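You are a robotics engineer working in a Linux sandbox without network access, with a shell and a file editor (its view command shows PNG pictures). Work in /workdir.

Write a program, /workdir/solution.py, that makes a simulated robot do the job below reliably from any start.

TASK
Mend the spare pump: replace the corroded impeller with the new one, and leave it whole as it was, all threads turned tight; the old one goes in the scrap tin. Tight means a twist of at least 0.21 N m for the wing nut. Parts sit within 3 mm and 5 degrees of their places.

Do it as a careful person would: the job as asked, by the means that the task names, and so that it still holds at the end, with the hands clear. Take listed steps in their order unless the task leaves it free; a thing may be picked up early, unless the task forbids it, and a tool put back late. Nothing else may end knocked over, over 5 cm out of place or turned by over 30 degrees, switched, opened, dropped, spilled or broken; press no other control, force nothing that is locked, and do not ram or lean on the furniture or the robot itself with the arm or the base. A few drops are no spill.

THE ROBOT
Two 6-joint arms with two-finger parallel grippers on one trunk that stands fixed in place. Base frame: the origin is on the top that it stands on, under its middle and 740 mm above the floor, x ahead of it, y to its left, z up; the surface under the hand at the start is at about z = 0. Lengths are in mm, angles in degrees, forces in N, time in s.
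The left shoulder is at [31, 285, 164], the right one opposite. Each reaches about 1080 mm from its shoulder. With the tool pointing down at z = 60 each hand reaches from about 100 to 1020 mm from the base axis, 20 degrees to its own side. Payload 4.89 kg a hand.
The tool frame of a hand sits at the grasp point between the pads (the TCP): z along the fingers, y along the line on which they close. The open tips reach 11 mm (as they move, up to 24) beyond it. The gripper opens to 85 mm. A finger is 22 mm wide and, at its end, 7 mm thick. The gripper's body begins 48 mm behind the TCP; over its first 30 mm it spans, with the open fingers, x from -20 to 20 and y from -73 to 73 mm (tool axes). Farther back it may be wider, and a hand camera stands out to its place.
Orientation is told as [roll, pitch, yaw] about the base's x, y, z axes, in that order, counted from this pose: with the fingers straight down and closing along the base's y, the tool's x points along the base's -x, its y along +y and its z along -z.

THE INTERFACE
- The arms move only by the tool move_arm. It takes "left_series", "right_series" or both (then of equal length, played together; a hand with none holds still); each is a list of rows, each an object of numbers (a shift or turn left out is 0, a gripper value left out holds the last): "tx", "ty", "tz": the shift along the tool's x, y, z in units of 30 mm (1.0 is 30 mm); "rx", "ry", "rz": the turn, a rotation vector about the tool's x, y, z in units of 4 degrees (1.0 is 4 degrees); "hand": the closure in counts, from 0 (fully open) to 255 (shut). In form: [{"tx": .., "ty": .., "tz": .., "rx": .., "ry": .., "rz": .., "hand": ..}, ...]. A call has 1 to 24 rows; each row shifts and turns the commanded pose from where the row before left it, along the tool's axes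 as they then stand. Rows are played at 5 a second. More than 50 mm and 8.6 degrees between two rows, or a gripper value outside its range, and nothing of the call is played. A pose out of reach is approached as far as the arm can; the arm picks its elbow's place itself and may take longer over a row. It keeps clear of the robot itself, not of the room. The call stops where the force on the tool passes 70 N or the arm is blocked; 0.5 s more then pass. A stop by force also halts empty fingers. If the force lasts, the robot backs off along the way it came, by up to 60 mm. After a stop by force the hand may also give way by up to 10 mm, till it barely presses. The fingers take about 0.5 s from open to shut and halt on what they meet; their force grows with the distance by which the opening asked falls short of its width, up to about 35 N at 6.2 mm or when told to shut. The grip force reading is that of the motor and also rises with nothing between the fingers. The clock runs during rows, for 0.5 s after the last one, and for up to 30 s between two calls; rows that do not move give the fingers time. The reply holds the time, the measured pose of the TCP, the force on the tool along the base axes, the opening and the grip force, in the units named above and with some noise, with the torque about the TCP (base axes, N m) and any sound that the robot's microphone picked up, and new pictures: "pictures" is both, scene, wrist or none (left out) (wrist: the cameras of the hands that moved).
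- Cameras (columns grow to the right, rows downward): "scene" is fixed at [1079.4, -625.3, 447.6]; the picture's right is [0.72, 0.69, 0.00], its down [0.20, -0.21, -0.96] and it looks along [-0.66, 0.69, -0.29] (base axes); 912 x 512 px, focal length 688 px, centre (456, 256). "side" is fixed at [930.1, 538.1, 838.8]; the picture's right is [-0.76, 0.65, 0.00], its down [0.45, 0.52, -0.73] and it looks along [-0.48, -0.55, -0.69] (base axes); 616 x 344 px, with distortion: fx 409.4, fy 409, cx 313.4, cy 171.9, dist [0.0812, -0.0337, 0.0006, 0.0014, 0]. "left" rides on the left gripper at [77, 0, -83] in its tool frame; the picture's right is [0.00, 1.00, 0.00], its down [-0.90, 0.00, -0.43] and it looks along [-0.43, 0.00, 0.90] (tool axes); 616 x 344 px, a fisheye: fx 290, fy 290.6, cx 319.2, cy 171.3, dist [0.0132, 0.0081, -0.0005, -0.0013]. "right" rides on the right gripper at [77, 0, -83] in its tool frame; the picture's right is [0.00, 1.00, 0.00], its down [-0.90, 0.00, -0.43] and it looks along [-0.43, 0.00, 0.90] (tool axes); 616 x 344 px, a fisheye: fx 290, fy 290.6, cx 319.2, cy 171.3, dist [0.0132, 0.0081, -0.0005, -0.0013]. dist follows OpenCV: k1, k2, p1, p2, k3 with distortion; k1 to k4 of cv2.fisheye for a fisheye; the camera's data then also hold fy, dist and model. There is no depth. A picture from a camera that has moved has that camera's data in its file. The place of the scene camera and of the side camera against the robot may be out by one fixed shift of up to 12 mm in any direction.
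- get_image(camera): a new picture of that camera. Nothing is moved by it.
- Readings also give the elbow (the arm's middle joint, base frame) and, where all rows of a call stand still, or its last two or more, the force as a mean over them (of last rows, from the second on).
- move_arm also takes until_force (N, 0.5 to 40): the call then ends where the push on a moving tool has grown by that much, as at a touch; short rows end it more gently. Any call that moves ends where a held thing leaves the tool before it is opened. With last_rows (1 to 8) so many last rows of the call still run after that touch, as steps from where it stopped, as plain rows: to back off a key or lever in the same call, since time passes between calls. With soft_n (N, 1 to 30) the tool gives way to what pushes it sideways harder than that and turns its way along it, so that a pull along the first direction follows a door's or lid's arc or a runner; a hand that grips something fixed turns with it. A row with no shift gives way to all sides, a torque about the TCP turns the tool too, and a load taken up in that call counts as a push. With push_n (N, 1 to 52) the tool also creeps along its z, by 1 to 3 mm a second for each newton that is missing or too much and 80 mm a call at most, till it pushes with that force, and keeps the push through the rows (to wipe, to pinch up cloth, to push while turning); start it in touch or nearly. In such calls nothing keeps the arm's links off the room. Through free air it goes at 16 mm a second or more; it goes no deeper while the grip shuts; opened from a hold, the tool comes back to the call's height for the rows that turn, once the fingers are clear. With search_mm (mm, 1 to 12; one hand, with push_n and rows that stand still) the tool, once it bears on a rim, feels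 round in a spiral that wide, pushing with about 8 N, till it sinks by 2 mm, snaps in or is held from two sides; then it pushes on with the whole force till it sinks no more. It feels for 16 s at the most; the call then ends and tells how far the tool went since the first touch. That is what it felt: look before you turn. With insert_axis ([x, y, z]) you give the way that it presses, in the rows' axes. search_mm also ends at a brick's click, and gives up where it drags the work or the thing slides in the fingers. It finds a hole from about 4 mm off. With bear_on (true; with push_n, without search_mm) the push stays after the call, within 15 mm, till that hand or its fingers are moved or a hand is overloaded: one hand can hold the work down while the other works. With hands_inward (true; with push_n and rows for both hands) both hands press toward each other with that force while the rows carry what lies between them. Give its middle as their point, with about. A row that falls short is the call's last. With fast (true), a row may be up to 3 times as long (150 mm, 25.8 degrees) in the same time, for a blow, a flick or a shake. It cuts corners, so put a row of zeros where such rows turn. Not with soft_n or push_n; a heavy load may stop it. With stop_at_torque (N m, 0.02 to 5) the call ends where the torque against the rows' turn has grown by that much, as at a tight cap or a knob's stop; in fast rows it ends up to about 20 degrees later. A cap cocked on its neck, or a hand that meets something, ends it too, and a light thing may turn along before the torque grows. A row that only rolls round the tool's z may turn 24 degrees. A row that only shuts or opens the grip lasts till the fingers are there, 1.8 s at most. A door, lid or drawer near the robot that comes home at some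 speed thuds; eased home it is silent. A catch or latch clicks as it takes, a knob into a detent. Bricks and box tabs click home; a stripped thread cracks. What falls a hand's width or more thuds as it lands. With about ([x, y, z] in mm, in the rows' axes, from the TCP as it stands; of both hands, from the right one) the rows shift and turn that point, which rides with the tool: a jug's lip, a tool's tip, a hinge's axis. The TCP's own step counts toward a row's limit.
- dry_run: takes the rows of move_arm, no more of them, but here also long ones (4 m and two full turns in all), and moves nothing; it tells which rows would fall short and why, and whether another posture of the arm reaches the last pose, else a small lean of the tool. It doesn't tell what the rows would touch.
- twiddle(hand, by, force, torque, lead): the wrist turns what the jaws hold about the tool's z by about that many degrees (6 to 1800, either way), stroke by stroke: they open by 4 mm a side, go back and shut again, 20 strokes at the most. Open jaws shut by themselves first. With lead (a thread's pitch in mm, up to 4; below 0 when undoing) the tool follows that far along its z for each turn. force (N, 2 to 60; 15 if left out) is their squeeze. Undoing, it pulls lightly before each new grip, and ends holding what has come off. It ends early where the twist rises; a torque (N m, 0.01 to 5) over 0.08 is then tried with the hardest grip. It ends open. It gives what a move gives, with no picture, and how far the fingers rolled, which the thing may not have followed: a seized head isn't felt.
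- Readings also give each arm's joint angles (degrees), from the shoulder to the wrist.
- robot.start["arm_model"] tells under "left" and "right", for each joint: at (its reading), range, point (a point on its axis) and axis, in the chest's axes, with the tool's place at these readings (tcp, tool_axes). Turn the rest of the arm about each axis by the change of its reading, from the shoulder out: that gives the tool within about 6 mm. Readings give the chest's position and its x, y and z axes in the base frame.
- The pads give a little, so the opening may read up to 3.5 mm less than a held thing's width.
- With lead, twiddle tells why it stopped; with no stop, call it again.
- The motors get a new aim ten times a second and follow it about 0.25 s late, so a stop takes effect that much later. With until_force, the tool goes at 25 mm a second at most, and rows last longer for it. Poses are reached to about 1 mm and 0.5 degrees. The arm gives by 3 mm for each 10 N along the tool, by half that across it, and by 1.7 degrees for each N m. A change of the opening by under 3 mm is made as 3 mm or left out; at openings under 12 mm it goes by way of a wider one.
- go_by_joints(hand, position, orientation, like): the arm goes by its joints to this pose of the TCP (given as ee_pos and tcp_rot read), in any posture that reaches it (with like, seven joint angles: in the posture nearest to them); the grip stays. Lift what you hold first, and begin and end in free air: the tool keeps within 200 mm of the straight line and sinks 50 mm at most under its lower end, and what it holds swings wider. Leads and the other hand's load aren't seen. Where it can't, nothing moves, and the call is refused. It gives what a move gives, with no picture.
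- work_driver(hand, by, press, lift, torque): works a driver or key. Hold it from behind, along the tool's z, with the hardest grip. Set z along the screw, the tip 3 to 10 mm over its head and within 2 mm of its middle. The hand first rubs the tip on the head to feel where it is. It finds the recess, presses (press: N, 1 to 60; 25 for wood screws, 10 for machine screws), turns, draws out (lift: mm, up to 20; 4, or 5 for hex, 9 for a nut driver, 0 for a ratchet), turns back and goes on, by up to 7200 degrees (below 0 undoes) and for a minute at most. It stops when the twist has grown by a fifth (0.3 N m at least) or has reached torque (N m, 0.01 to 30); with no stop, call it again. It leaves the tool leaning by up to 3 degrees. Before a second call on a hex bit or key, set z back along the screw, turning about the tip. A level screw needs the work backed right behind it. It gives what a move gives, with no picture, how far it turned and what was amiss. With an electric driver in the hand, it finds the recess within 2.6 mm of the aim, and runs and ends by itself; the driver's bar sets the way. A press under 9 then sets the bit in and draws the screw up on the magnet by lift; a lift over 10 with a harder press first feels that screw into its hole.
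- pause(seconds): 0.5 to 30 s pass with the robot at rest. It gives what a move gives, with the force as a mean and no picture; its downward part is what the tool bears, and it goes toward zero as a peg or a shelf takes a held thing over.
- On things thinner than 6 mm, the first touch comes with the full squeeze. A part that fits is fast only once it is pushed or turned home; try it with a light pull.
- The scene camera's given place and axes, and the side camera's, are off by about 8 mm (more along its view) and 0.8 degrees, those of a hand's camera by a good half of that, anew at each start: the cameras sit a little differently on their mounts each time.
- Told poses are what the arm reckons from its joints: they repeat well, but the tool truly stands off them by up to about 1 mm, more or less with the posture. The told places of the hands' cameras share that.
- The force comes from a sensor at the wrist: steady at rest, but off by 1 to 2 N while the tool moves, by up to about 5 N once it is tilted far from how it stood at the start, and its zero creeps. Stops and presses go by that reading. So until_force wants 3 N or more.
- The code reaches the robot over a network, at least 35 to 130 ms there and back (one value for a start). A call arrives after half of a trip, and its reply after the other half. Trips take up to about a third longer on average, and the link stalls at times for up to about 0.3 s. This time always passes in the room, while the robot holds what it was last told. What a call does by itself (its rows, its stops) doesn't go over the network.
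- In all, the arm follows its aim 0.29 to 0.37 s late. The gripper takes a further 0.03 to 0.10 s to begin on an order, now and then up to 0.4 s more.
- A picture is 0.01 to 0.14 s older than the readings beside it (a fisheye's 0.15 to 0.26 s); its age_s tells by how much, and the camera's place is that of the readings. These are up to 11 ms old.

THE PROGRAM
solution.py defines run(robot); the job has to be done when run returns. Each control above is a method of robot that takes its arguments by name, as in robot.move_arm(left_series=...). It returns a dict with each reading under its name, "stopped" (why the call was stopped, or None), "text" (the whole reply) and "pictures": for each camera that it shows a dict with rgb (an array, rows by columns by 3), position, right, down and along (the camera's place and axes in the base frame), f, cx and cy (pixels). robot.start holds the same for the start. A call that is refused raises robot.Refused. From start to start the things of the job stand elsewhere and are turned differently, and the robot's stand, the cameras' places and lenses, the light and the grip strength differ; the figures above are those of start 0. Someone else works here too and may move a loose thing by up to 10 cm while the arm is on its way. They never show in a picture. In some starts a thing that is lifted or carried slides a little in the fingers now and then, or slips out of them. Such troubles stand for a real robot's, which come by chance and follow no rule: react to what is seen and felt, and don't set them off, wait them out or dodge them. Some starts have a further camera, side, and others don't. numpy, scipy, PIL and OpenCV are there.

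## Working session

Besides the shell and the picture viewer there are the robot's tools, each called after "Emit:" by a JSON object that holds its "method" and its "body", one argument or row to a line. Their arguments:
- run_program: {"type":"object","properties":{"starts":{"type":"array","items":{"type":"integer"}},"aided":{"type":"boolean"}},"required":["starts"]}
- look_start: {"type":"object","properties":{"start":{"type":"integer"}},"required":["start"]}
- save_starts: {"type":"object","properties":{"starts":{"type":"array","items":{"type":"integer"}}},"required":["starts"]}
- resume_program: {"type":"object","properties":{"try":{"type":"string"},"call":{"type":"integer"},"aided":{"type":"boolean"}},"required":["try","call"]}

Start 0 reads:
time_s: 0.0
left_ee_pos: [531.8, 180.3, 367.3]
left_tcp_rot: [0.0, 0.0, 0.0]
left_contact_force: [0.0, 0.0, 0.0]
left_ft_torque: [0.0, 0.0, 0.0]
left_gripper_width: 85.1
left_gripper_force: 0.0
left_joint angles: [12.3, 2.8, 0.0, 84.2, 87.0, 90.0, 12.3]
left_elbow: [79.2, 408.9, 588.8]
right_ee_pos: [499.6, -255.0, 426.6]
right_tcp_rot: [0.0, 0.0, 0.0]
right_contact_force: [0.0, 0.0, 0.0]
right_ft_torque: [0.0, 0.0, 0.0]
right_gripper_width: 85.1
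right_gripper_force: 0.1
right_joint angles: [4.0, -4.5, 0.0, 82.6, 78.1, 90.0, 4.0]
right_elbow: [26.0, -415.0, 588.1]
chest position: [0.1, -0.1, 163.8]
chest axes: [[1.0, 0.0, 0.0], [0.0, 1.0, 0.0], [0.0, 0.0, 1.0]]
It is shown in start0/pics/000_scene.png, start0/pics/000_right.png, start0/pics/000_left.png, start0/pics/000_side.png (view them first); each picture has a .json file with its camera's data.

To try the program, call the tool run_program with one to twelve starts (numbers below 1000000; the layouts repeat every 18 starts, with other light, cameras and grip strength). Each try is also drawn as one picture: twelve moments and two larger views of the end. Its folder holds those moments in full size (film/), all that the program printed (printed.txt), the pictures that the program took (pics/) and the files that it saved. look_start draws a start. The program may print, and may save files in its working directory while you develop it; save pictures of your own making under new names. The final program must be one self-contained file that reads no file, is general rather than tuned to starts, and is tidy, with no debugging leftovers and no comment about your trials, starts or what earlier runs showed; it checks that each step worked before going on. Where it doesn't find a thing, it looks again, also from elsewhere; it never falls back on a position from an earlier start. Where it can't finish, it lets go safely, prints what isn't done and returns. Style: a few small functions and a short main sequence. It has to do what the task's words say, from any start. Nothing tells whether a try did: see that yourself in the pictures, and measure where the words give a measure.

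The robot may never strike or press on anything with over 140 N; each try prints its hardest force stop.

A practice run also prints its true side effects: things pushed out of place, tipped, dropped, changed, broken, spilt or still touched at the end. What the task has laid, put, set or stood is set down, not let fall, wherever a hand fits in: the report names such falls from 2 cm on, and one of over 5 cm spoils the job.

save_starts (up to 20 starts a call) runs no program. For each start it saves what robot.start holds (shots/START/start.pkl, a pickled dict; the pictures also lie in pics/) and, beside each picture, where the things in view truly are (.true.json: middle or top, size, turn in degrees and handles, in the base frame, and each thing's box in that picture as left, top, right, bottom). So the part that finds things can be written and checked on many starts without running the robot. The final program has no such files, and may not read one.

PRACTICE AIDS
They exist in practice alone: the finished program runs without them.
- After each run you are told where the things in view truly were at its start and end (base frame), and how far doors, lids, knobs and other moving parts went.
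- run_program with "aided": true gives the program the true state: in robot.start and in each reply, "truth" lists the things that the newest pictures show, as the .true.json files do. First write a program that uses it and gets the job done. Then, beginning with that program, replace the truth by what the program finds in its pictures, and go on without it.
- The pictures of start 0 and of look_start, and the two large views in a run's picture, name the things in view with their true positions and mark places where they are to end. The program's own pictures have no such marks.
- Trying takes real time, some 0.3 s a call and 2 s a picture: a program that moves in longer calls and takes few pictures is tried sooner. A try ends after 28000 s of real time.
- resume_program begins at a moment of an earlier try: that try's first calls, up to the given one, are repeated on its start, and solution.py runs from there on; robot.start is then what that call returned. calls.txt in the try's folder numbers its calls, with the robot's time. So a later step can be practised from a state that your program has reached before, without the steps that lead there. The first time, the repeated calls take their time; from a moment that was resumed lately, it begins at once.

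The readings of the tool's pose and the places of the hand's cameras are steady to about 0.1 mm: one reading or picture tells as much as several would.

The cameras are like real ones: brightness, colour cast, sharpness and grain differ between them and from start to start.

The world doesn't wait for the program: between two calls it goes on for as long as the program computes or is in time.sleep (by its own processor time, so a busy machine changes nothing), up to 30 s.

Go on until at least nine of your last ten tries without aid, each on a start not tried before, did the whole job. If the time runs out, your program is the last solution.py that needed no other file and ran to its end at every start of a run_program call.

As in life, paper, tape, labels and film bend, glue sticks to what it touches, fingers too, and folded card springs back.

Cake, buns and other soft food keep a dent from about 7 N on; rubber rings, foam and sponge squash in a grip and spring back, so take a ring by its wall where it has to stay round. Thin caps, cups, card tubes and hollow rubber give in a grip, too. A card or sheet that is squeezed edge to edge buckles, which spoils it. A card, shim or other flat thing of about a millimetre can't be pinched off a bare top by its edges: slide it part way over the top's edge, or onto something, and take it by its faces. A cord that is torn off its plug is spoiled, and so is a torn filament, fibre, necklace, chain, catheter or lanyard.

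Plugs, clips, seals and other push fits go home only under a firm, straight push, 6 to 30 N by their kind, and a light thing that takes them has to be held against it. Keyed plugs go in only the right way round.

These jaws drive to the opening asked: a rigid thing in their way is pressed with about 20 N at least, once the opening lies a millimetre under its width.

```bash
cd /workdir; ls -laR . | head -50; for f in start0/pics/*.json; do echo $f; cat $f; echo; done; nproc; python3 -c "import cv2, scipy, numpy; print(cv2.__version__, scipy.__version__, numpy.__version__)"
```

```text
.:
total 16
drwxr-xr-x  4 agent agent 4096 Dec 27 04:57 .
drwxr-xr-x 22 root  root  4096 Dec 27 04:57 ..
drwxr-xr-x  2 agent agent 4096 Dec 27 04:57 pics
drwxr-xr-x  3 agent agent 4096 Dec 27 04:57 start0

./pics:
total 8
drwxr-xr-x 2 agent agent 4096 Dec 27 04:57 .
drwxr-xr-x 4 agent agent 4096 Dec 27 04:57 ..

./start0:
total 12
drwxr-xr-x 3 agent agent 4096 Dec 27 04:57 .
drwxr-xr-x 4 agent agent 4096 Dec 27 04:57 ..
drwxr-xr-x 2 agent agent 4096 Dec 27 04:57 pics

./start0/pics:
total 1636
drwxr-xr-x 2 agent agent   4096 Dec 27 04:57 .
drwxr-xr-x 3 agent agent   4096 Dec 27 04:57 ..
-rw-r--r-- 1 agent agent    268 Jan  1  1970 000_left.json
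-rw-r--r-- 1 agent agent 329612 Jan  1  1970 000_left.png
-rw-r--r-- 1 agent agent    270 Jan  1  1970 000_right.json
-rw-r--r-- 1 agent agent 280775 Jan  1  1970 000_right.png
-rw-r--r-- 1 agent agent    192 Jan  1  1970 000_scene.json
-rw-r--r-- 1 agent agent 715781 Jan  1  1970 000_scene.png
-rw-r--r-- 1 agent agent    270 Jan  1  1970 000_side.json
-rw-r--r-- 1 agent agent 318309 Jan  1  1970 000_side.png
start0/pics/000_left.json
{"position": [454.7, 180.3, 450.0], "right": [0.0001, 1.0, -0.0009], "down": [0.902, 0.0003, 0.4318], "along": [0.4318, -0.0008, -0.902], "f": 290.0, "cx": 319.2, "cy": 171.3, "fy": 290.6, "dist": [0.0132, 0.0081, -0.0005, -0.0013], "model": "fisheye", "age_s": 0.228}
start0/pics/000_right.json
{"position": [422.8, -255.4, 509.3], "right": [-0.0001, 1.0, -0.0008], "down": [0.902, 0.0004, 0.4318], "along": [0.4318, -0.0006, -0.902], "f": 290.0, "cx": 319.2, "cy": 171.3, "fy": 290.6, "dist": [0.0132, 0.0081, -0.0005, -0.0013], "model": "fisheye", "age_s": 0.225}
start0/pics/000_scene.json
{"position": [1079.4, -625.3, 447.6], "right": [0.72, 0.694, 0.0], "down": [0.201, -0.2085, -0.9571], "along": [-0.6642, 0.6891, -0.2896], "f": 687.9, "cx": 456.0, "cy": 256.0, "age_s": 0.039}
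start0/pics/000_side.json
{"position": [930.1, 538.1, 838.8], "right": [-0.7564, 0.6541, 0.0], "down": [0.4491, 0.5194, -0.727], "along": [-0.4755, -0.55, -0.6866], "f": 409.4, "cx": 313.4, "cy": 171.9, "fy": 409.0, "dist": [0.0812, -0.0337, 0.0006, 0.0014, 0], "model": "radial", "age_s": 0.044}
2
4.12.0 1.16.1 2.3.5
```

View /workdir/start0/pics/000_scene.png

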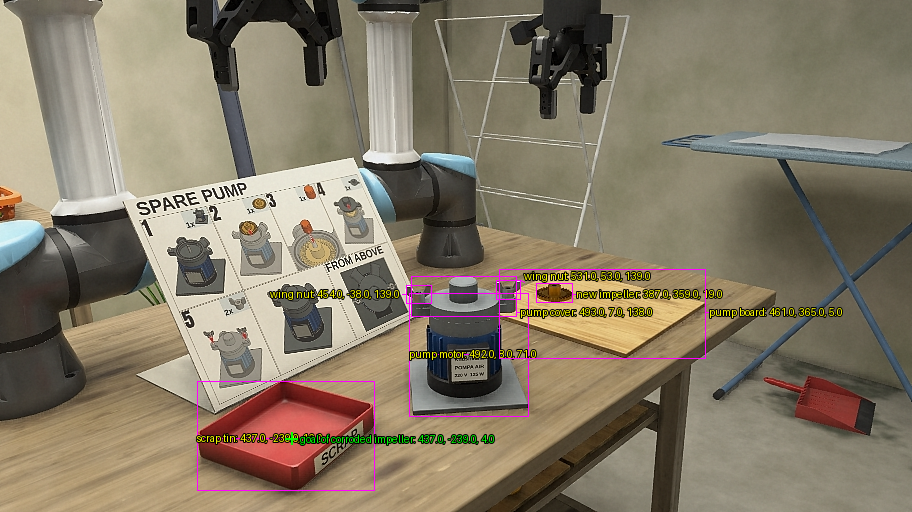

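View /workdir/start0/pics/000_right.png

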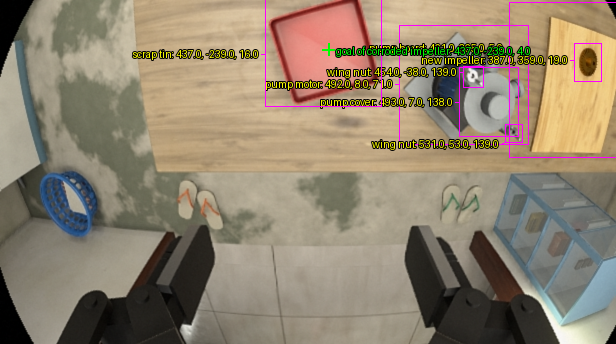

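View /workdir/start0/pics/000_left.png

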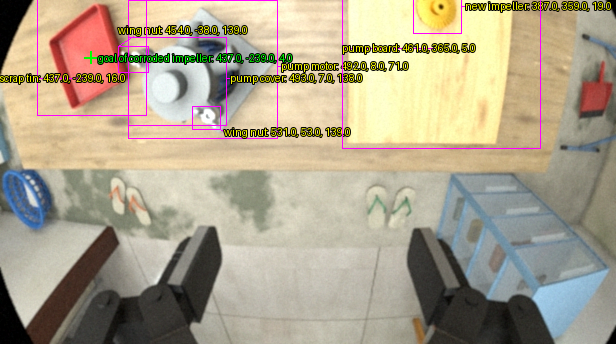

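View /workdir/start0/pics/000_side.png

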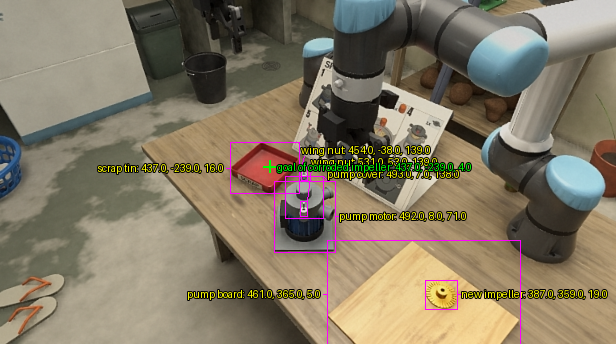

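Emit:
{"method": "save_starts", "body": {
  "starts": [0,1,2,3,4,5,6,7,8,9,10,11,12,13,14,15,16,17]
}}

```text
shots/0: start.pkl, pics/000_scene.true.json, pics/000_right.true.json, pics/000_left.true.json, pics/000_side.true.json
shots/1: start.pkl, pics/000_scene.true.json, pics/000_right.true.json, pics/000_left.true.json, pics/000_side.true.json
shots/2: start.pkl, pics/000_scene.true.json, pics/000_right.true.json, pics/000_left.true.json, pics/000_side.true.json
shots/3: start.pkl, pics/000_scene.true.json, pics/000_right.true.json, pics/000_left.true.json, pics/000_side.true.json
shots/4: start.pkl, pics/000_scene.true.json, pics/000_right.true.json, pics/000_left.true.json, pics/000_side.true.json
shots/5: start.pkl, pics/000_scene.true.json, pics/000_right.true.json, pics/000_left.true.json, pics/000_side.true.json
shots/6: start.pkl, pics/000_scene.true.json, pics/000_right.true.json, pics/000_left.true.json, pics/000_side.true.json
shots/7: start.pkl, pics/000_scene.true.json, pics/000_right.true.json, pics/000_left.true.json, pics/000_side.true.json
shots/8: start.pkl, pics/000_scene.true.json, pics/000_right.true.json, pics/000_left.true.json, pics/000_side.true.json
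shots/9: start.pkl, pics/000_scene.true.json, pics/000_right.true.json, pics/000_left.true.json, pics/000_side.true.json
shots/10: start.pkl, pics/000_scene.true.json, pics/000_right.true.json, pics/000_left.true.json, pics/000_side.true.json
shots/11: start.pkl, pics/000_scene.true.json, pics/000_right.true.json, pics/000_left.true.json, pics/000_side.true.json
shots/12: start.pkl, pics/000_scene.true.json, pics/000_right.true.json, pics/000_left.true.json, pics/000_side.true.json
shots/13: start.pkl, pics/000_scene.true.json, pics/000_right.true.json, pics/000_left.true.json, pics/000_side.true.json
shots/14: start.pkl, pics/000_scene.true.json, pics/000_right.true.json, pics/000_left.true.json, pics/000_side.true.json
shots/15: start.pkl, pics/000_scene.true.json, pics/000_right.true.json, pics/000_left.true.json, pics/000_side.true.json
shots/16: start.pkl, pics/000_scene.true.json, pics/000_right.true.json, pics/000_left.true.json, pics/000_side.true.json
shots/17: start.pkl, pics/000_scene.true.json, pics/000_right.true.json, pics/000_left.true.json, pics/000_side.true.json
```

```bash
cd /workdir; ls -R shots/0 shots/1; for f in shots/0/pics/*.true.json; do echo $f; cat $f; echo; done; python3 -c "
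import pickle
d=pickle.load(open('shots/0/start.pkl','rb'))
for k,v in d.items():
    if k=='pictures':
        for c,p in v.items(): print(c,{a:(b if a!='rgb' else b.shape) for a,b in p.items()})
    else: print(k,v)
"
```

```text
shots/0:
pics
start.pkl

shots/0/pics:
000_left.json
000_left.png
000_left.true.json
000_right.json
000_right.png
000_right.true.json
000_scene.json
000_scene.png
000_scene.true.json
000_side.json
000_side.png
000_side.true.json

shots/1:
pics
start.pkl

shots/1/pics:
000_left.json
000_left.png
000_left.true.json
000_right.json
000_right.png
000_right.true.json
000_scene.json
000_scene.png
000_scene.true.json
000_side.json
000_side.png
000_side.true.json
shots/0/pics/000_left.true.json
{"time_s": 0.0, "things": [{"name": "pump motor", "centre": [492.0, 8.0, 71.0], "size": [150.0, 151.0, 142.0], "yaw": 50.0, "tilt": 0, "foot_top_z": [0.0, 142.0], "box": [128, 0, 277, 138]}, {"name": "new impeller", "centre": [387.0, 359.0, 19.0], "size": [66.0, 66.0, 20.0], "yaw": 80.0, "tilt": 0, "foot_top_z": [9.0, 29.0], "box": [413, -16, 461, 33]}, {"name": "pump cover", "centre": [493.0, 7.0, 138.0], "size": [141.0, 94.0, 32.0], "yaw": 50.0, "tilt": 0, "foot_top_z": [122.0, 154.0], "box": [128, 37, 226, 125]}, {"name": "wing nut", "centre": [531.0, 53.0, 139.0], "size": [33.0, 17.0, 22.0], "yaw": 50.0, "tilt": 0, "foot_top_z": [128.0, 150.0], "box": [192, 106, 220, 129]}, {"name": "wing nut", "centre": [454.0, -38.0, 139.0], "size": [33.0, 17.0, 22.0], "yaw": 50.0, "tilt": 0, "foot_top_z": [128.0, 150.0], "box": [118, 46, 148, 72]}, {"name": "spare scrap", "top": [437.0, -239.0, 4.0], "size": [144.0, 144.0], "yaw": 106.0}, {"name": "pump board", "centre": [461.0, 365.0, 5.0], "size": [280.0, 300.0, 9.0], "yaw": 91.0, "tilt": 0, "foot_top_z": [0.0, 9.0], "box":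 [342, -49, 540, 148]}, {"name": "scrap tin", "centre": [437.0, -239.0, 16.0], "size": [150.0, 150.0, 32.0], "yaw": 106.0, "tilt": 0, "foot_top_z": [0.0, 32.0], "box": [37, -12, 146, 115]}]}
shots/0/pics/000_right.true.json
{"time_s": 0.0, "things": [{"name": "pump motor", "centre": [492.0, 8.0, 71.0], "size": [150.0, 151.0, 142.0], "yaw": 50.0, "tilt": 0, "foot_top_z": [0.0, 142.0], "box": [399, 25, 528, 144]}, {"name": "new impeller", "centre": [387.0, 359.0, 19.0], "size": [66.0, 66.0, 20.0], "yaw": 80.0, "tilt": 0, "foot_top_z": [9.0, 29.0], "box": [574, 43, 601, 81]}, {"name": "pump cover", "centre": [493.0, 7.0, 138.0], "size": [141.0, 94.0, 32.0], "yaw": 50.0, "tilt": 0, "foot_top_z": [122.0, 154.0], "box": [459, 67, 518, 136]}, {"name": "wing nut", "centre": [531.0, 53.0, 139.0], "size": [33.0, 17.0, 22.0], "yaw": 50.0, "tilt": 0, "foot_top_z": [128.0, 150.0], "box": [505, 124, 522, 142]}, {"name": "wing nut", "centre": [454.0, -38.0, 139.0], "size": [33.0, 17.0, 22.0], "yaw": 50.0, "tilt": 0, "foot_top_z": [128.0, 150.0], "box": [463, 66, 483, 87]}, {"name": "spare scrap", "top": [437.0, -239.0, 4.0], "size": [144.0, 144.0], "yaw": 106.0}, {"name": "pump board", "centre": [461.0, 365.0, 5.0], "size": [280.0, 300.0, 9.0], "yaw": 91.0, "tilt": 0, "foot_top_z": [0.0, 9.0], "box": [509, 2, 637, 157]}, {"name": "scrap tin", "centre": [437.0, -239.0, 16.0], "size": [150.0, 150.0, 32.0], "yaw": 106.0, "tilt": 0, "foot_top_z": [0.0, 32.0], "box": [265, -3, 381, 106]}]}
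shots/0/pics/000_scene.true.json
{"time_s": 0.0, "things": [{"name": "pump motor", "centre": [492.0, 8.0, 71.0], "size": [150.0, 151.0, 142.0], "yaw": 50.0, "tilt": 0, "foot_top_z": [0.0, 142.0], "box": [409, 293, 528, 416]}, {"name": "new impeller", "centre": [387.0, 359.0, 19.0], "size": [66.0, 66.0, 20.0], "yaw": 80.0, "tilt": 0, "foot_top_z": [9.0, 29.0], "box": [536, 283, 572, 302]}, {"name": "pump cover", "centre": [493.0, 7.0, 138.0], "size": [141.0, 94.0, 32.0], "yaw": 50.0, "tilt": 0, "foot_top_z": [122.0, 154.0], "box": [411, 276, 516, 316]}, {"name": "wing nut", "centre": [531.0, 53.0, 139.0], "size": [33.0, 17.0, 22.0], "yaw": 50.0, "tilt": 0, "foot_top_z": [128.0, 150.0], "box": [496, 280, 520, 299]}, {"name": "wing nut", "centre": [454.0, -38.0, 139.0], "size": [33.0, 17.0, 22.0], "yaw": 50.0, "tilt": 0, "foot_top_z": [128.0, 150.0], "box": [406, 285, 431, 303]}, {"name": "spare scrap", "top": [437.0, -239.0, 4.0], "size": [144.0, 144.0], "yaw": 106.0}, {"name": "pump board", "centre": [461.0, 365.0, 5.0], "size": [280.0, 300.0, 9.0], "yaw": 91.0, "tilt": 0, "foot_top_z": [0.0, 9.0], "box": [499, 269, 705, 358]}, {"name": "scrap tin", "centre": [437.0, -239.0, 16.0], "size": [150.0, 150.0, 32.0], "yaw": 106.0, "tilt": 0, "foot_top_z": [0.0, 32.0], "box": [197, 381, 374, 490]}]}
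shots/0/pics/000_side.true.json
{"time_s": 0.0, "things": [{"name": "pump motor", "centre": [492.0, 8.0, 71.0], "size": [150.0, 151.0, 142.0], "yaw": 50.0, "tilt": 0, "foot_top_z": [0.0, 142.0], "box": [274, 181, 335, 252]}, {"name": "new impeller", "centre": [387.0, 359.0, 19.0], "size": [66.0, 66.0, 20.0], "yaw": 80.0, "tilt": 0, "foot_top_z": [9.0, 29.0], "box": [425, 280, 457, 309]}, {"name": "pump cover", "centre": [493.0, 7.0, 138.0], "size": [141.0, 94.0, 32.0], "yaw": 50.0, "tilt": 0, "foot_top_z": [122.0, 154.0], "box": [285, 176, 323, 218]}, {"name": "wing nut", "centre": [531.0, 53.0, 139.0], "size": [33.0, 17.0, 22.0], "yaw": 50.0, "tilt": 0, "foot_top_z": [128.0, 150.0], "box": [300, 201, 307, 216]}, {"name": "wing nut", "centre": [454.0, -38.0, 139.0], "size": [33.0, 17.0, 22.0], "yaw": 50.0, "tilt": 0, "foot_top_z": [128.0, 150.0], "box": [301, 167, 307, 180]}, {"name": "spare scrap", "top": [437.0, -239.0, 4.0], "size": [144.0, 144.0], "yaw": 106.0}, {"name": "pump board", "centre": [461.0, 365.0, 5.0], "size": [280.0, 300.0, 9.0], "yaw": 91.0, "tilt": 0, "foot_top_z": [0.0, 9.0], "box": [327, 240, 520, 349]}, {"name": "scrap tin", "centre": [437.0, -239.0, 16.0], "size": [150.0, 150.0, 32.0], "yaw": 106.0, "tilt": 0, "foot_top_z": [0.0, 32.0], "box": [230, 142, 299, 193]}]}
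stopped None
text time_s: 0.0
left_ee_pos: [531.8, 180.3, 367.3]
left_tcp_rot: [0.0, 0.0, 0.0]
left_contact_force: [0.0, 0.0, 0.0]
left_ft_torque: [0.0, 0.0, 0.0]
left_gripper_width: 85.1
left_gripper_force: 0.0
left_joint angles: [12.3, 2.8, 0.0, 84.2, 87.0, 90.0, 12.3]
left_elbow: [79.2, 408.9, 588.8]
right_ee_pos: [499.6, -255.0, 426.6]
right_tcp_rot: [0.0, 0.0, 0.0]
right_contact_force: [0.0, 0.0, 0.0]
right_ft_torque: [0.0, 0.0, 0.0]
right_gripper_width: 85.1
right_gripper_force: 0.1
right_joint angles: [4.0, -4.5, 0.0, 82.6, 78.1, 90.0, 4.0]
right_elbow: [26.0, -415.0, 588.1]
chest position: [0.1, -0.1, 163.8]
chest axes: [[1.0, 0.0, 0.0], [0.0, 1.0, 0.0], [0.0, 0.0, 1.0]]
time_s 0.0
left_ee_pos [531.8, 180.3, 367.3]
left_tcp_rot [0.0, 0.0, 0.0]
left_contact_force [0.0, 0.0, 0.0]
left_ft_torque [0.0, 0.0, 0.0]
left_gripper_width 85.1
left_gripper_force 0.0
left_joint angles [12.3, 2.8, 0.0, 84.2, 87.0, 90.0, 12.3]
left_elbow [79.2, 408.9, 588.8]
right_ee_pos [499.6, -255.0, 426.6]
right_tcp_rot [0.0, 0.0, 0.0]
right_contact_force [0.0, 0.0, 0.0]
right_ft_torque [0.0, 0.0, 0.0]
right_gripper_width 85.1
right_gripper_force 0.1
right_joint angles [4.0, -4.5, 0.0, 82.6, 78.1, 90.0, 4.0]
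right_elbow [26.0, -415.0, 588.1]
chest position [0.1, -0.1, 163.8]
chest axes [[1.0, 0.0, 0.0], [0.0, 1.0, 0.0], [0.0, 0.0, 1.0]]
scene {'position': array([1079.4, -625.3,  447.6]), 'right': array([0.72 , 0.694, 0.   ]), 'down': array([ 0.201 , -0.2085, -0.9571]), 'along': array([-0.6642,  0.6891, -0.2896]), 'f': 687.9, 'cx': 456.0, 'cy': 256.0, 'age_s': 0.039, 'rgb': (512, 912, 3)}
right {'position': array([ 422.8, -255.4,  509.3]), 'right': array([-1.e-04,  1.e+00, -8.e-04]), 'down': array([9.020e-01, 4.000e-04, 4.318e-01]), 'along': array([ 4.318e-01, -6.000e-04, -9.020e-01]), 'f': 290.0, 'cx': 319.2, 'cy': 171.3, 'fy': 290.6, 'dist': array([ 0.0132,  0.0081, -0.0005, -0.0013]), 'model': 'fisheye', 'age_s': 0.225, 'rgb': (344, 616, 3)}
left {'position': array([454.7, 180.3, 450. ]), 'right': array([ 1.e-04,  1.e+00, -9.e-04]), 'down': array([9.020e-01, 3.000e-04, 4.318e-01]), 'along': array([ 4.318e-01, -8.000e-04, -9.020e-01]), 'f': 290.0, 'cx': 319.2, 'cy': 171.3, 'fy': 290.6, 'dist': array([ 0.0132,  0.0081, -0.0005, -0.0013]), 'model': 'fisheye', 'age_s': 0.228, 'rgb': (344, 616, 3)}
side {'position': array([930.1, 538.1, 838.8]), 'right': array([-0.7564,  0.6541,  0.    ]), 'down': array([ 0.4491,  0.5194, -0.727 ]), 'along': array([-0.4755, -0.55  , -0.6866]), 'f': 409.4, 'cx': 313.4, 'cy': 171.9, 'fy': 409.0, 'dist': array([ 0.0812, -0.0337,  0.0006,  0.0014,  0.    ]), 'model': 'radial', 'age_s': 0.044, 'rgb': (344, 616, 3)}
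arm_model {'left': {'at': [12.27, 2.76, 0.0, 84.21, 86.97, 90.01, 12.25], 'range': [[-170.0, 170.0], [-95.0, 112.0], [0.0, 0.0], [2.0, 164.0], [-66.0, 273.0], [-170.0, 170.0], [-175.0, 175.0]], 'point': [[60.0, 420.0, 0.0], [30.7, 285.2, 0.0], [30.7, 285.2, 0.0], [78.5, 408.8, 424.5], [461.0, 325.6, 445.3], [434.0, 201.5, 445.3], [531.7, 180.3, 345.3]], 'axis': [[0.0, 0.0, -1.0], [0.2125, 0.9772, 0.0], [0.0, 0.0, 0.0], [0.2125, 0.9772, 0.0], [-0.2125, -0.9772, 0.0], [0.9772, -0.2125, 0.0], [-0.0001, -0.0002, 1.0]], 'slides': [False, False, False, False, False, False, False], 'tcp': [531.8, 180.3, 203.2], 'tool_axes': [[-1.0, 0.0003, -0.0001], [0.0003, 1.0, 0.0002], [0.0001, 0.0002, -1.0]]}, 'right': {'at': [4.01, -4.49, 0.0, 82.57, 78.07, 89.99, 4.01], 'range': [[-170.0, 170.0], [-95.0, 112.0], [0.0, 0.0], [2.0, 164.0], [-66.0, 273.0], [-170.0, 170.0], [-175.0, 175.0]], 'point': [[60.0, -420.0, 0.0], [50.4, -282.3, 0.0], [50.4, -282.3, 0.0], [26.3, -415.3, 423.7], [408.9, -388.5, 504.7], [400.0, -261.9, 504.7], [499.8, -254.8, 404.7]], 'axis': [[0.0, 0.0, 1.0], [-0.0699, 0.9976, 0.0], [0.0, 0.0, 0.0], [-0.0699, 0.9976, 0.0], [0.0699, -0.9976, 0.0], [-0.9976, -0.0699, 0.0001], [-0.0002, 0.0002, -1.0]], 'slides': [False, False, False, False, False, False, False], 'tcp': [499.7, -254.8, 262.7], 'tool_axes': [[-1.0, 0.0001, 0.0002], [0.0001, 1.0, 0.0002], [-0.0002, 0.0002, -1.0]]}}
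```

```bash
cd /workdir; mkdir -p w; cat > w/ov.py <<'E'
import pickle, json, numpy as np, cv2, glob
rows=[]
for s in range(18):
    d=pickle.load(open(f'shots/{s}/start.pkl','rb'))
    T={}
    for f in glob.glob(f'shots/{s}/pics/*.true.json'):
        for t in json.load(open(f))['things']:
            T[(t['name'],tuple(t.get('centre',t.get('top'))))]=t
    print('---',s, d['left_ee_pos'], d['right_ee_pos'], list(k for k in d if k in('scene','side','left','right')), d['scene']['position'], d['chest position'], d['chest axes'])
    for k,t in sorted(T.items()):
        print('   ',k[0],k[1],t['size'],t['yaw'],t.get('foot_top_z'))
    rows.append(cv2.resize(d['scene']['rgb'][:,:,::-1],(608,341),interpolation=cv2.INTER_AREA))
for k in range(2):
    im=np.vstack([np.hstack(rows[k*9+i*3:k*9+i*3+3]) for i in range(3)])
    cv2.imwrite(f'w/ov{k}.png',im)
d=pickle.load(open(f'shots/0/start.pkl','rb'))
cv2.imwrite('w/card.png',cv2.resize(d['scene']['rgb'][150:420,110:560,::-1],None,fx=3.5,fy=3.5,interpolation=cv2.INTER_CUBIC))
E
python3 w/ov.py
```

```text
Traceback (most recent call last):
  File "/workdir/w/ov.py", line 9, in <module>
    print('---',s, d['left_ee_pos'], d['right_ee_pos'], list(k for k in d if k in('scene','side','left','right')), d['scene']['position'], d['chest position'], d['chest axes'])
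                                                                                                                   ~^^^^^^^^^
KeyError: 'scene'
```

View /workdir/w/card.png

```text
The path /workdir/w/card.png does not exist. Please provide a valid path.
```

View /workdir/w/ov0.png

```text
The path /workdir/w/ov0.png does not exist. Please provide a valid path.
```

View /workdir/w/ov1.png

```text
The path /workdir/w/ov1.png does not exist. Please provide a valid path.
```

```bash
cd /workdir; sed -i "s/d\['scene'\]/d['pictures']['scene']/g; s/list(k for k in d if k in('scene','side','left','right'))/list(d['pictures'])/" w/ov.py; python3 w/ov.py
```

```text
--- 0 [531.8, 180.3, 367.3] [499.6, -255.0, 426.6] ['scene', 'right', 'left', 'side'] [1079.4 -625.3  447.6] [0.1, -0.1, 163.8] [[1.0, 0.0, 0.0], [0.0, 1.0, 0.0], [0.0, 0.0, 1.0]]
    new impeller (387.0, 359.0, 19.0) [66.0, 66.0, 20.0] 80.0 [9.0, 29.0]
    pump board (461.0, 365.0, 5.0) [280.0, 300.0, 9.0] 91.0 [0.0, 9.0]
    pump cover (493.0, 7.0, 138.0) [141.0, 94.0, 32.0] 50.0 [122.0, 154.0]
    pump motor (492.0, 8.0, 71.0) [150.0, 151.0, 142.0] 50.0 [0.0, 142.0]
    scrap tin (437.0, -239.0, 16.0) [150.0, 150.0, 32.0] 106.0 [0.0, 32.0]
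    spare scrap (437.0, -239.0, 4.0) [144.0, 144.0] 106.0 None
    wing nut (454.0, -38.0, 139.0) [33.0, 17.0, 22.0] 50.0 [128.0, 150.0]
    wing nut (531.0, 53.0, 139.0) [33.0, 17.0, 22.0] 50.0 [128.0, 150.0]
--- 1 [456.7, 130.8, 355.0] [513.1, -281.8, 354.7] ['scene', 'right', 'left', 'side'] [ 847.6 -760.3  424.1] [-0.1, 0.0, 164.1] [[1.0, 0.0, 0.0], [0.0, 1.0, 0.0], [0.0, 0.0, 1.0]]
    new impeller (554.0, 224.0, 19.0) [66.0, 66.0, 20.0] -8.0 [9.0, 29.0]
    pump board (503.0, 343.0, 5.0) [280.0, 300.0, 9.0] 90.0 [0.0, 9.0]
    pump cover (413.0, 15.0, 138.0) [141.0, 94.0, 32.0] 123.0 [122.0, 154.0]
    pump motor (412.0, 15.0, 71.0) [150.0, 151.0, 142.0] 123.0 [0.0, 142.0]
    scrap tin (497.0, -213.0, 16.0) [150.0, 150.0, 32.0] 101.0 [0.0, 32.0]
    spare pump leaflet (181.0, 115.0, 133.0) [420.0, 193.0, 265.0] 92.0 [0.0, 265.0]
    spare scrap (497.0, -213.0, 4.0) [144.0, 144.0] 101.0 None
    wing nut (380.0, 65.0, 139.0) [33.0, 17.0, 22.0] 123.0 [128.0, 150.0]
    wing nut (445.0, -35.0, 139.0) [33.0, 17.0, 22.0] 123.0 [128.0, 150.0]
--- 2 [479.2, 292.2, 435.2] [531.0, -180.5, 378.6] ['scene', 'right', 'left', 'side'] [1182.7 -357.3  494.7] [-0.0, -0.2, 164.0] [[1.0, 0.0, 0.0], [0.0, 1.0, 0.0], [0.0, 0.0, 1.0]]
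    new impeller (552.0, 355.0, 19.0) [66.0, 66.0, 20.0] 87.0 [9.0, 29.0]
    pump board (537.0, 371.0, 5.0) [280.0, 300.0, 9.0] 89.0 [0.0, 9.0]
    pump cover (546.0, 65.0, 138.0) [141.0, 94.0, 32.0] 117.0 [122.0, 154.0]
    pump motor (546.0, 64.0, 71.0) [150.0, 151.0, 142.0] 117.0 [0.0, 142.0]
    scrap tin (544.0, -163.0, 16.0) [150.0, 150.0, 32.0] 93.0 [0.0, 32.0]
    spare scrap (544.0, -163.0, 4.0) [144.0, 144.0] 93.0 None
    wing nut (519.0, 118.0, 139.0) [33.0, 17.0, 22.0] 117.0 [128.0, 150.0]
    wing nut (574.0, 11.0, 139.0) [33.0, 17.0, 22.0] 117.0 [128.0, 150.0]
--- 3 [468.1, 76.0, 370.8] [563.3, -447.2, 376.6] ['scene', 'right', 'left', 'side'] [1165.3 -566.9  571.8] [0.1, -0.2, 164.0] [[1.0, 0.0, 0.0], [0.0, 1.0, 0.0], [0.0, 0.0, 1.0]]
    new impeller (449.0, 285.0, 19.0) [66.0, 66.0, 20.0] 149.0 [9.0, 29.0]
    pump board (554.0, 270.0, 5.0) [280.0, 300.0, 9.0] 90.0 [0.0, 9.0]
    pump cover (483.0, -62.0, 138.0) [141.0, 94.0, 32.0] 45.0 [122.0, 154.0]
    pump motor (483.0, -62.0, 71.0) [150.0, 151.0, 142.0] 45.0 [0.0, 142.0]
    scrap tin (558.0, -276.0, 16.0) [150.0, 150.0, 32.0] 75.0 [0.0, 32.0]
    spare pump leaflet (223.0, -25.0, 133.0) [420.0, 193.0, 265.0] 99.0 [0.0, 265.0]
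    spare scrap (558.0, -276.0, 4.0) [144.0, 144.0] 75.0 None
    wing nut (441.0, -104.0, 139.0) [33.0, 17.0, 22.0] 45.0 [128.0, 150.0]
    wing nut (526.0, -20.0, 139.0) [33.0, 17.0, 22.0] 45.0 [128.0, 150.0]
--- 4 [536.4, 164.4, 375.0] [481.5, -288.0, 395.4] ['scene', 'right', 'left', 'side'] [1068.9  536.2  373.4] [-0.1, 0.1, 164.0] [[1.0, 0.0, 0.0], [0.0, 1.0, 0.0], [0.0, 0.0, 1.0]]
    new impeller (509.0, 189.0, 19.0) [66.0, 66.0, 20.0] 40.0 [9.0, 29.0]
    pump board (522.0, 269.0, 5.0) [280.0, 300.0, 9.0] 83.0 [0.0, 9.0]
    pump cover (511.0, -32.0, 138.0) [141.0, 94.0, 32.0] 57.0 [122.0, 154.0]
    pump motor (511.0, -32.0, 71.0) [150.0, 151.0, 142.0] 57.0 [0.0, 142.0]
    scrap tin (564.0, -277.0, 16.0) [150.0, 150.0, 32.0] 108.0 [0.0, 32.0]
    spare scrap (564.0, -277.0, 4.0) [144.0, 144.0] 108.0 None
    wing nut (478.0, -82.0, 139.0) [33.0, 17.0, 22.0] 57.0 [128.0, 150.0]
    wing nut (544.0, 19.0, 139.0) [33.0, 17.0, 22.0] 57.0 [128.0, 150.0]
--- 5 [505.6, 242.8, 379.0] [570.0, -325.6, 339.9] ['scene', 'right', 'left', 'side'] [ 634.  -776.4  423.6] [0.1, 0.2, 164.1] [[1.0, 0.0, 0.0], [0.0, 1.0, 0.0], [0.0, 0.0, 1.0]]
    new impeller (411.0, 276.0, 19.0) [66.0, 66.0, 20.0] 137.0 [9.0, 29.0]
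    pump board (464.0, 320.0, 5.0) [280.0, 300.0, 9.0] 94.0 [0.0, 9.0]
    pump cover (415.0, 23.0, 138.0) [141.0, 94.0, 32.0] 79.0 [122.0, 154.0]
    pump motor (415.0, 23.0, 71.0) [150.0, 151.0, 142.0] 79.0 [0.0, 142.0]
    scrap tin (484.0, -213.0, 16.0) [150.0, 150.0, 32.0] 83.0 [0.0, 32.0]
    spare scrap (484.0, -213.0, 4.0) [144.0, 144.0] 83.0 None
    wing nut (403.0, -36.0, 139.0) [33.0, 17.0, 22.0] 79.0 [128.0, 150.0]
    wing nut (427.0, 82.0, 139.0) [33.0, 17.0, 22.0] 79.0 [128.0, 150.0]
--- 6 [540.4, 150.7, 376.5] [505.4, -245.0, 351.6] ['scene', 'right', 'left', 'side'] [ 983.9 -693.2  384.1] [-0.1, -0.1, 164.2] [[1.0, 0.0, 0.0], [0.0, 1.0, 0.0], [0.0, 0.0, 1.0]]
    new impeller (554.0, 229.0, 19.0) [66.0, 66.0, 20.0] -75.0 [9.0, 29.0]
    pump board (532.0, 319.0, 5.0) [280.0, 300.0, 9.0] 96.0 [0.0, 9.0]
    pump cover (558.0, -17.0, 138.0) [141.0, 94.0, 32.0] 109.0 [122.0, 154.0]
    pump motor (558.0, -17.0, 71.0) [150.0, 151.0, 142.0] 109.0 [0.0, 142.0]
    scrap tin (483.0, -210.0, 16.0) [150.0, 150.0, 32.0] 86.0 [0.0, 32.0]
    spare pump leaflet (210.0, -92.0, 133.0) [420.0, 193.0, 265.0] 85.0 [0.0, 265.0]
    spare scrap (483.0, -210.0, 4.0) [144.0, 144.0] 86.0 None
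    wing nut (539.0, 40.0, 139.0) [33.0, 17.0, 22.0] 109.0 [128.0, 150.0]
    wing nut (577.0, -74.0, 139.0) [33.0, 17.0, 22.0] 109.0 [128.0, 150.0]
--- 7 [458.7, 123.2, 428.5] [487.3, -278.7, 402.0] ['scene', 'right', 'left', 'side'] [1011.4 -667.9  403.9] [0.1, -0.0, 164.0] [[1.0, 0.0, 0.0], [0.0, 1.0, 0.0], [0.0, 0.0, 1.0]]
    new impeller (406.0, 312.0, 19.0) [66.0, 66.0, 20.0] -159.0 [9.0, 29.0]
    pump cover (481.0, -18.0, 138.0) [141.0, 94.0, 32.0] 81.0 [122.0, 154.0]
    pump motor (481.0, -18.0, 71.0) [150.0, 151.0, 142.0] 81.0 [0.0, 142.0]
    scrap tin (459.0, -238.0, 16.0) [150.0, 150.0, 32.0] 76.0 [0.0, 32.0]
    spare pump leaflet (207.0, -5.0, 133.0) [420.0, 193.0, 265.0] 86.0 [0.0, 265.0]
    spare scrap (459.0, -238.0, 4.0) [144.0, 144.0] 76.0 None
    wing nut (471.0, -78.0, 139.0) [33.0, 17.0, 22.0] 81.0 [128.0, 150.0]
    wing nut (490.0, 41.0, 139.0) [33.0, 17.0, 22.0] 81.0 [128.0, 150.0]
--- 8 [537.6, 161.5, 371.5] [499.7, -255.8, 374.7] ['scene', 'right', 'left', 'side'] [ 744.7 -815.8  359.1] [-0.2, -0.1, 164.1] [[1.0, 0.0, 0.0], [0.0, 1.0, 0.0], [0.0, 0.0, 1.0]]
    new impeller (573.0, 179.0, 19.0) [66.0, 66.0, 20.0] -64.0 [9.0, 29.0]
    pump board (540.0, 305.0, 5.0) [280.0, 300.0, 9.0] 85.0 [0.0, 9.0]
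    pump cover (503.0, -26.0, 138.0) [141.0, 94.0, 32.0] 70.0 [122.0, 154.0]
    pump motor (503.0, -26.0, 71.0) [150.0, 151.0, 142.0] 70.0 [0.0, 142.0]
    scrap tin (564.0, -235.0, 16.0) [150.0, 150.0, 32.0] 95.0 [0.0, 32.0]
    spare pump leaflet (214.0, -81.0, 133.0) [420.0, 193.0, 265.0] 79.0 [0.0, 265.0]
    spare scrap (564.0, -235.0, 4.0) [144.0, 144.0] 95.0 None
    wing nut (482.0, -82.0, 139.0) [33.0, 17.0, 22.0] 70.0 [128.0, 150.0]
    wing nut (524.0, 30.0, 139.0) [33.0, 17.0, 22.0] 70.0 [128.0, 150.0]
--- 9 [460.8, 116.1, 369.9] [500.7, -253.0, 428.5] ['scene', 'right', 'left', 'side'] [864.6 633.3 536.8] [-0.1, -0.0, 163.9] [[1.0, 0.0, 0.0], [0.0, 1.0, 0.0], [0.0, 0.0, 1.0]]
    new impeller (424.0, 207.0, 19.0) [66.0, 66.0, 20.0] 12.0 [9.0, 29.0]
    pump board (522.0, 258.0, 5.0) [280.0, 300.0, 9.0] 88.0 [0.0, 9.0]
    pump cover (468.0, -22.0, 138.0) [141.0, 94.0, 32.0] 129.0 [122.0, 154.0]
    pump motor (467.0, -22.0, 71.0) [150.0, 151.0, 142.0] 129.0 [0.0, 142.0]
    scrap tin (505.0, -282.0, 16.0) [150.0, 150.0, 32.0] 108.0 [0.0, 32.0]
    spare pump leaflet (227.0, 14.0, 133.0) [420.0, 193.0, 265.0] 92.0 [0.0, 265.0]
    spare scrap (505.0, -282.0, 4.0) [144.0, 144.0] 108.0 None
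    wing nut (430.0, 25.0, 139.0) [33.0, 17.0, 22.0] 129.0 [128.0, 150.0]
    wing nut (505.0, -69.0, 139.0) [33.0, 17.0, 22.0] 129.0 [128.0, 150.0]
--- 10 [530.3, 183.0, 360.5] [483.5, -284.8, 405.9] ['scene', 'right', 'left', 'side'] [1235.3 -921.   575. ] [0.0, -0.1, 163.9] [[1.0, 0.0, 0.0], [0.0, 1.0, 0.0], [0.0, 0.0, 1.0]]
    new impeller (419.0, 296.0, 19.0) [66.0, 66.0, 20.0] -118.0 [9.0, 29.0]
    pump board (577.0, 233.0, 5.0) [280.0, 300.0, 9.0] 97.0 [0.0, 9.0]
    pump cover (522.0, -44.0, 138.0) [141.0, 94.0, 32.0] 115.0 [122.0, 154.0]
    pump motor (522.0, -44.0, 71.0) [150.0, 151.0, 142.0] 115.0 [0.0, 142.0]
    scrap tin (555.0, -245.0, 16.0) [150.0, 150.0, 32.0] 87.0 [0.0, 32.0]
    spare pump leaflet (269.0, -10.0, 133.0) [420.0, 193.0, 265.0] 94.0 [0.0, 265.0]
    spare scrap (555.0, -245.0, 4.0) [144.0, 144.0] 87.0 None
    wing nut (497.0, 11.0, 139.0) [33.0, 17.0, 22.0] 115.0 [128.0, 150.0]
    wing nut (547.0, -98.0, 139.0) [33.0, 17.0, 22.0] 115.0 [128.0, 150.0]
--- 11 [437.0, 185.2, 380.5] [512.8, -281.4, 380.6] ['scene', 'right', 'left', 'side'] [1139.4  407.   512. ] [-0.1, 0.1, 164.0] [[1.0, 0.0, 0.0], [0.0, 1.0, 0.0], [0.0, 0.0, 1.0]]
    new impeller (544.0, 311.0, 19.0) [66.0, 66.0, 20.0] 18.0 [9.0, 29.0]
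    pump board (626.0, 248.0, 5.0) [280.0, 300.0, 9.0] 40.0 [0.0, 9.0]
    pump cover (455.0, 33.0, 138.0) [141.0, 94.0, 32.0] 39.0 [122.0, 154.0]
    pump motor (455.0, 34.0, 71.0) [150.0, 151.0, 142.0] 39.0 [0.0, 142.0]
    spare pump leaflet (268.0, 314.0, 133.0) [420.0, 193.0, 265.0] 41.0 [0.0, 265.0]
    spare scrap (264.0, -116.0, 4.0) [144.0, 144.0] 82.0 None
    wing nut (409.0, -4.0, 139.0) [33.0, 17.0, 22.0] 39.0 [128.0, 150.0]
    wing nut (502.0, 71.0, 139.0) [33.0, 17.0, 22.0] 39.0 [128.0, 150.0]
--- 12 [461.7, 108.9, 418.5] [501.9, -339.9, 402.6] ['scene', 'right', 'left', 'side'] [ 934.5 1052.1  720.8] [-0.0, 0.0, 164.0] [[1.0, 0.0, 0.0], [0.0, 1.0, 0.0], [0.0, 0.0, 1.0]]
    new impeller (493.0, 320.0, 19.0) [66.0, 66.0, 20.0] 108.0 [9.0, 29.0]
    pump board (528.0, 199.0, 5.0) [280.0, 300.0, 9.0] 101.0 [0.0, 9.0]
    pump cover (526.0, -95.0, 138.0) [141.0, 94.0, 32.0] 81.0 [122.0, 154.0]
    pump motor (526.0, -95.0, 71.0) [150.0, 151.0, 142.0] 81.0 [0.0, 142.0]
    scrap tin (485.0, -326.0, 16.0) [150.0, 150.0, 32.0] 84.0 [0.0, 32.0]
    spare scrap (485.0, -326.0, 4.0) [144.0, 144.0] 84.0 None
    wing nut (517.0, -154.0, 139.0) [33.0, 17.0, 22.0] 81.0 [128.0, 150.0]
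    wing nut (535.0, -36.0, 139.0) [33.0, 17.0, 22.0] 81.0 [128.0, 150.0]
--- 13 [472.2, 43.5, 388.4] [512.5, -281.6, 388.2] ['scene', 'right', 'left', 'side'] [1121.   492.   480.9] [0.0, -0.1, 164.0] [[1.0, 0.0, 0.0], [0.0, 1.0, 0.0], [0.0, 0.0, 1.0]]
    new impeller (566.0, 185.0, 19.0) [66.0, 66.0, 20.0] 109.0 [9.0, 29.0]
    pump cover (527.0, -82.0, 138.0) [141.0, 94.0, 32.0] 77.0 [122.0, 154.0]
    pump motor (526.0, -82.0, 71.0) [150.0, 151.0, 142.0] 77.0 [0.0, 142.0]
    scrap tin (610.0, -326.0, 16.0) [150.0, 150.0, 32.0] 110.0 [0.0, 32.0]
    spare pump leaflet (268.0, 23.0, 133.0) [420.0, 193.0, 265.0] 79.0 [0.0, 265.0]
    spare scrap (610.0, -326.0, 4.0) [144.0, 144.0] 110.0 None
    wing nut (513.0, -141.0, 139.0) [33.0, 17.0, 22.0] 77.0 [128.0, 150.0]
    wing nut (540.0, -24.0, 139.0) [33.0, 17.0, 22.0] 77.0 [128.0, 150.0]
--- 14 [529.8, 184.8, 343.1] [471.8, -303.9, 435.9] ['scene', 'right', 'left', 'side'] [983.  623.7 475.6] [0.1, 0.2, 164.1] [[1.0, 0.0, 0.0], [0.0, 1.0, 0.0], [0.0, 0.0, 1.0]]
    new impeller (538.0, 214.0, 19.0) [66.0, 66.0, 20.0] -150.0 [9.0, 29.0]
    pump board (522.0, 292.0, 5.0) [280.0, 300.0, 9.0] 93.0 [0.0, 9.0]
    pump cover (549.0, -7.0, 138.0) [141.0, 94.0, 32.0] 142.0 [122.0, 154.0]
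    pump motor (549.0, -7.0, 71.0) [150.0, 151.0, 142.0] 142.0 [0.0, 142.0]
    scrap tin (490.0, -240.0, 16.0) [150.0, 150.0, 32.0] 54.0 [0.0, 32.0]
    spare scrap (490.0, -240.0, 4.0) [144.0, 144.0] 54.0 None
    wing nut (501.0, 30.0, 139.0) [33.0, 17.0, 22.0] 142.0 [128.0, 150.0]
    wing nut (596.0, -44.0, 139.0) [33.0, 17.0, 22.0] 142.0 [128.0, 150.0]
--- 15 [525.9, 195.0, 377.1] [474.5, -298.9, 334.7] ['scene', 'right', 'left', 'side'] [1170.2 -585.9  519.4] [0.1, -0.2, 163.9] [[1.0, 0.0, 0.0], [0.0, 1.0, 0.0], [0.0, 0.0, 1.0]]
    new impeller (549.0, 277.0, 19.0) [66.0, 66.0, 20.0] -7.0 [9.0, 29.0]
    pump board (524.0, 293.0, 5.0) [280.0, 300.0, 9.0] 81.0 [0.0, 9.0]
    pump cover (586.0, -39.0, 138.0) [141.0, 94.0, 32.0] 128.0 [122.0, 154.0]
    pump motor (586.0, -40.0, 71.0) [150.0, 151.0, 142.0] 128.0 [0.0, 142.0]
    scrap tin (500.0, -289.0, 16.0) [150.0, 150.0, 32.0] 71.0 [0.0, 32.0]
    spare pump leaflet (214.0, 87.0, 133.0) [420.0, 193.0, 265.0] 97.0 [0.0, 265.0]
    spare scrap (500.0, -289.0, 4.0) [144.0, 144.0] 71.0 None
    wing nut (549.0, 8.0, 139.0) [33.0, 17.0, 22.0] 128.0 [128.0, 150.0]
    wing nut (622.0, -87.0, 139.0) [33.0, 17.0, 22.0] 128.0 [128.0, 150.0]
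--- 16 [555.1, 81.5, 372.6] [500.7, -252.1, 354.0] ['scene', 'right', 'left', 'side'] [1065.7 -989.   669. ] [-0.0, -0.0, 163.9] [[1.0, 0.0, 0.0], [0.0, 1.0, 0.0], [0.0, 0.0, 1.0]]
    new impeller (583.0, 181.0, 19.0) [66.0, 66.0, 20.0] -117.0 [9.0, 29.0]
    pump board (529.0, 241.0, 5.0) [280.0, 300.0, 9.0] 99.0 [0.0, 9.0]
    pump cover (458.0, -47.0, 138.0) [141.0, 94.0, 32.0] 83.0 [122.0, 154.0]
    pump motor (457.0, -47.0, 71.0) [150.0, 151.0, 142.0] 83.0 [0.0, 142.0]
    scrap tin (463.0, -250.0, 16.0) [150.0, 150.0, 32.0] 55.0 [0.0, 32.0]
    spare pump leaflet (207.0, 35.0, 133.0) [420.0, 193.0, 265.0] 93.0 [0.0, 265.0]
    spare scrap (463.0, -250.0, 4.0) [144.0, 144.0] 55.0 None
    wing nut (450.0, -106.0, 139.0) [33.0, 17.0, 22.0] 83.0 [128.0, 150.0]
    wing nut (465.0, 13.0, 139.0) [33.0, 17.0, 22.0] 83.0 [128.0, 150.0]
--- 17 [508.1, 238.2, 333.7] [452.3, -144.6, 420.8] ['scene', 'right', 'left', 'side'] [ 347.1 1201.4  533. ] [0.0, 0.0, 164.0] [[1.0, -0.0002, 0.0], [0.0002, 1.0, 0.0], [0.0, 0.0, 1.0]]
    new impeller (123.0, 150.0, 19.0) [66.0, 66.0, 20.0] -57.0 [9.0, 29.0]
    pump cover (424.0, 37.0, 138.0) [141.0, 94.0, 32.0] 103.0 [122.0, 154.0]
    pump motor (424.0, 37.0, 71.0) [150.0, 151.0, 142.0] 103.0 [0.0, 142.0]
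    scrap tin (581.0, -169.0, 16.0) [150.0, 150.0, 32.0] 169.0 [0.0, 32.0]
    spare pump leaflet (163.0, -219.0, 133.0) [420.0, 193.0, 265.0] 134.0 [0.0, 265.0]
    spare scrap (581.0, -169.0, 4.0) [144.0, 144.0] 169.0 None
    wing nut (411.0, 95.0, 139.0) [33.0, 17.0, 22.0] 103.0 [128.0, 150.0]
    wing nut (438.0, -21.0, 139.0) [33.0, 17.0, 22.0] 103.0 [128.0, 150.0]
```

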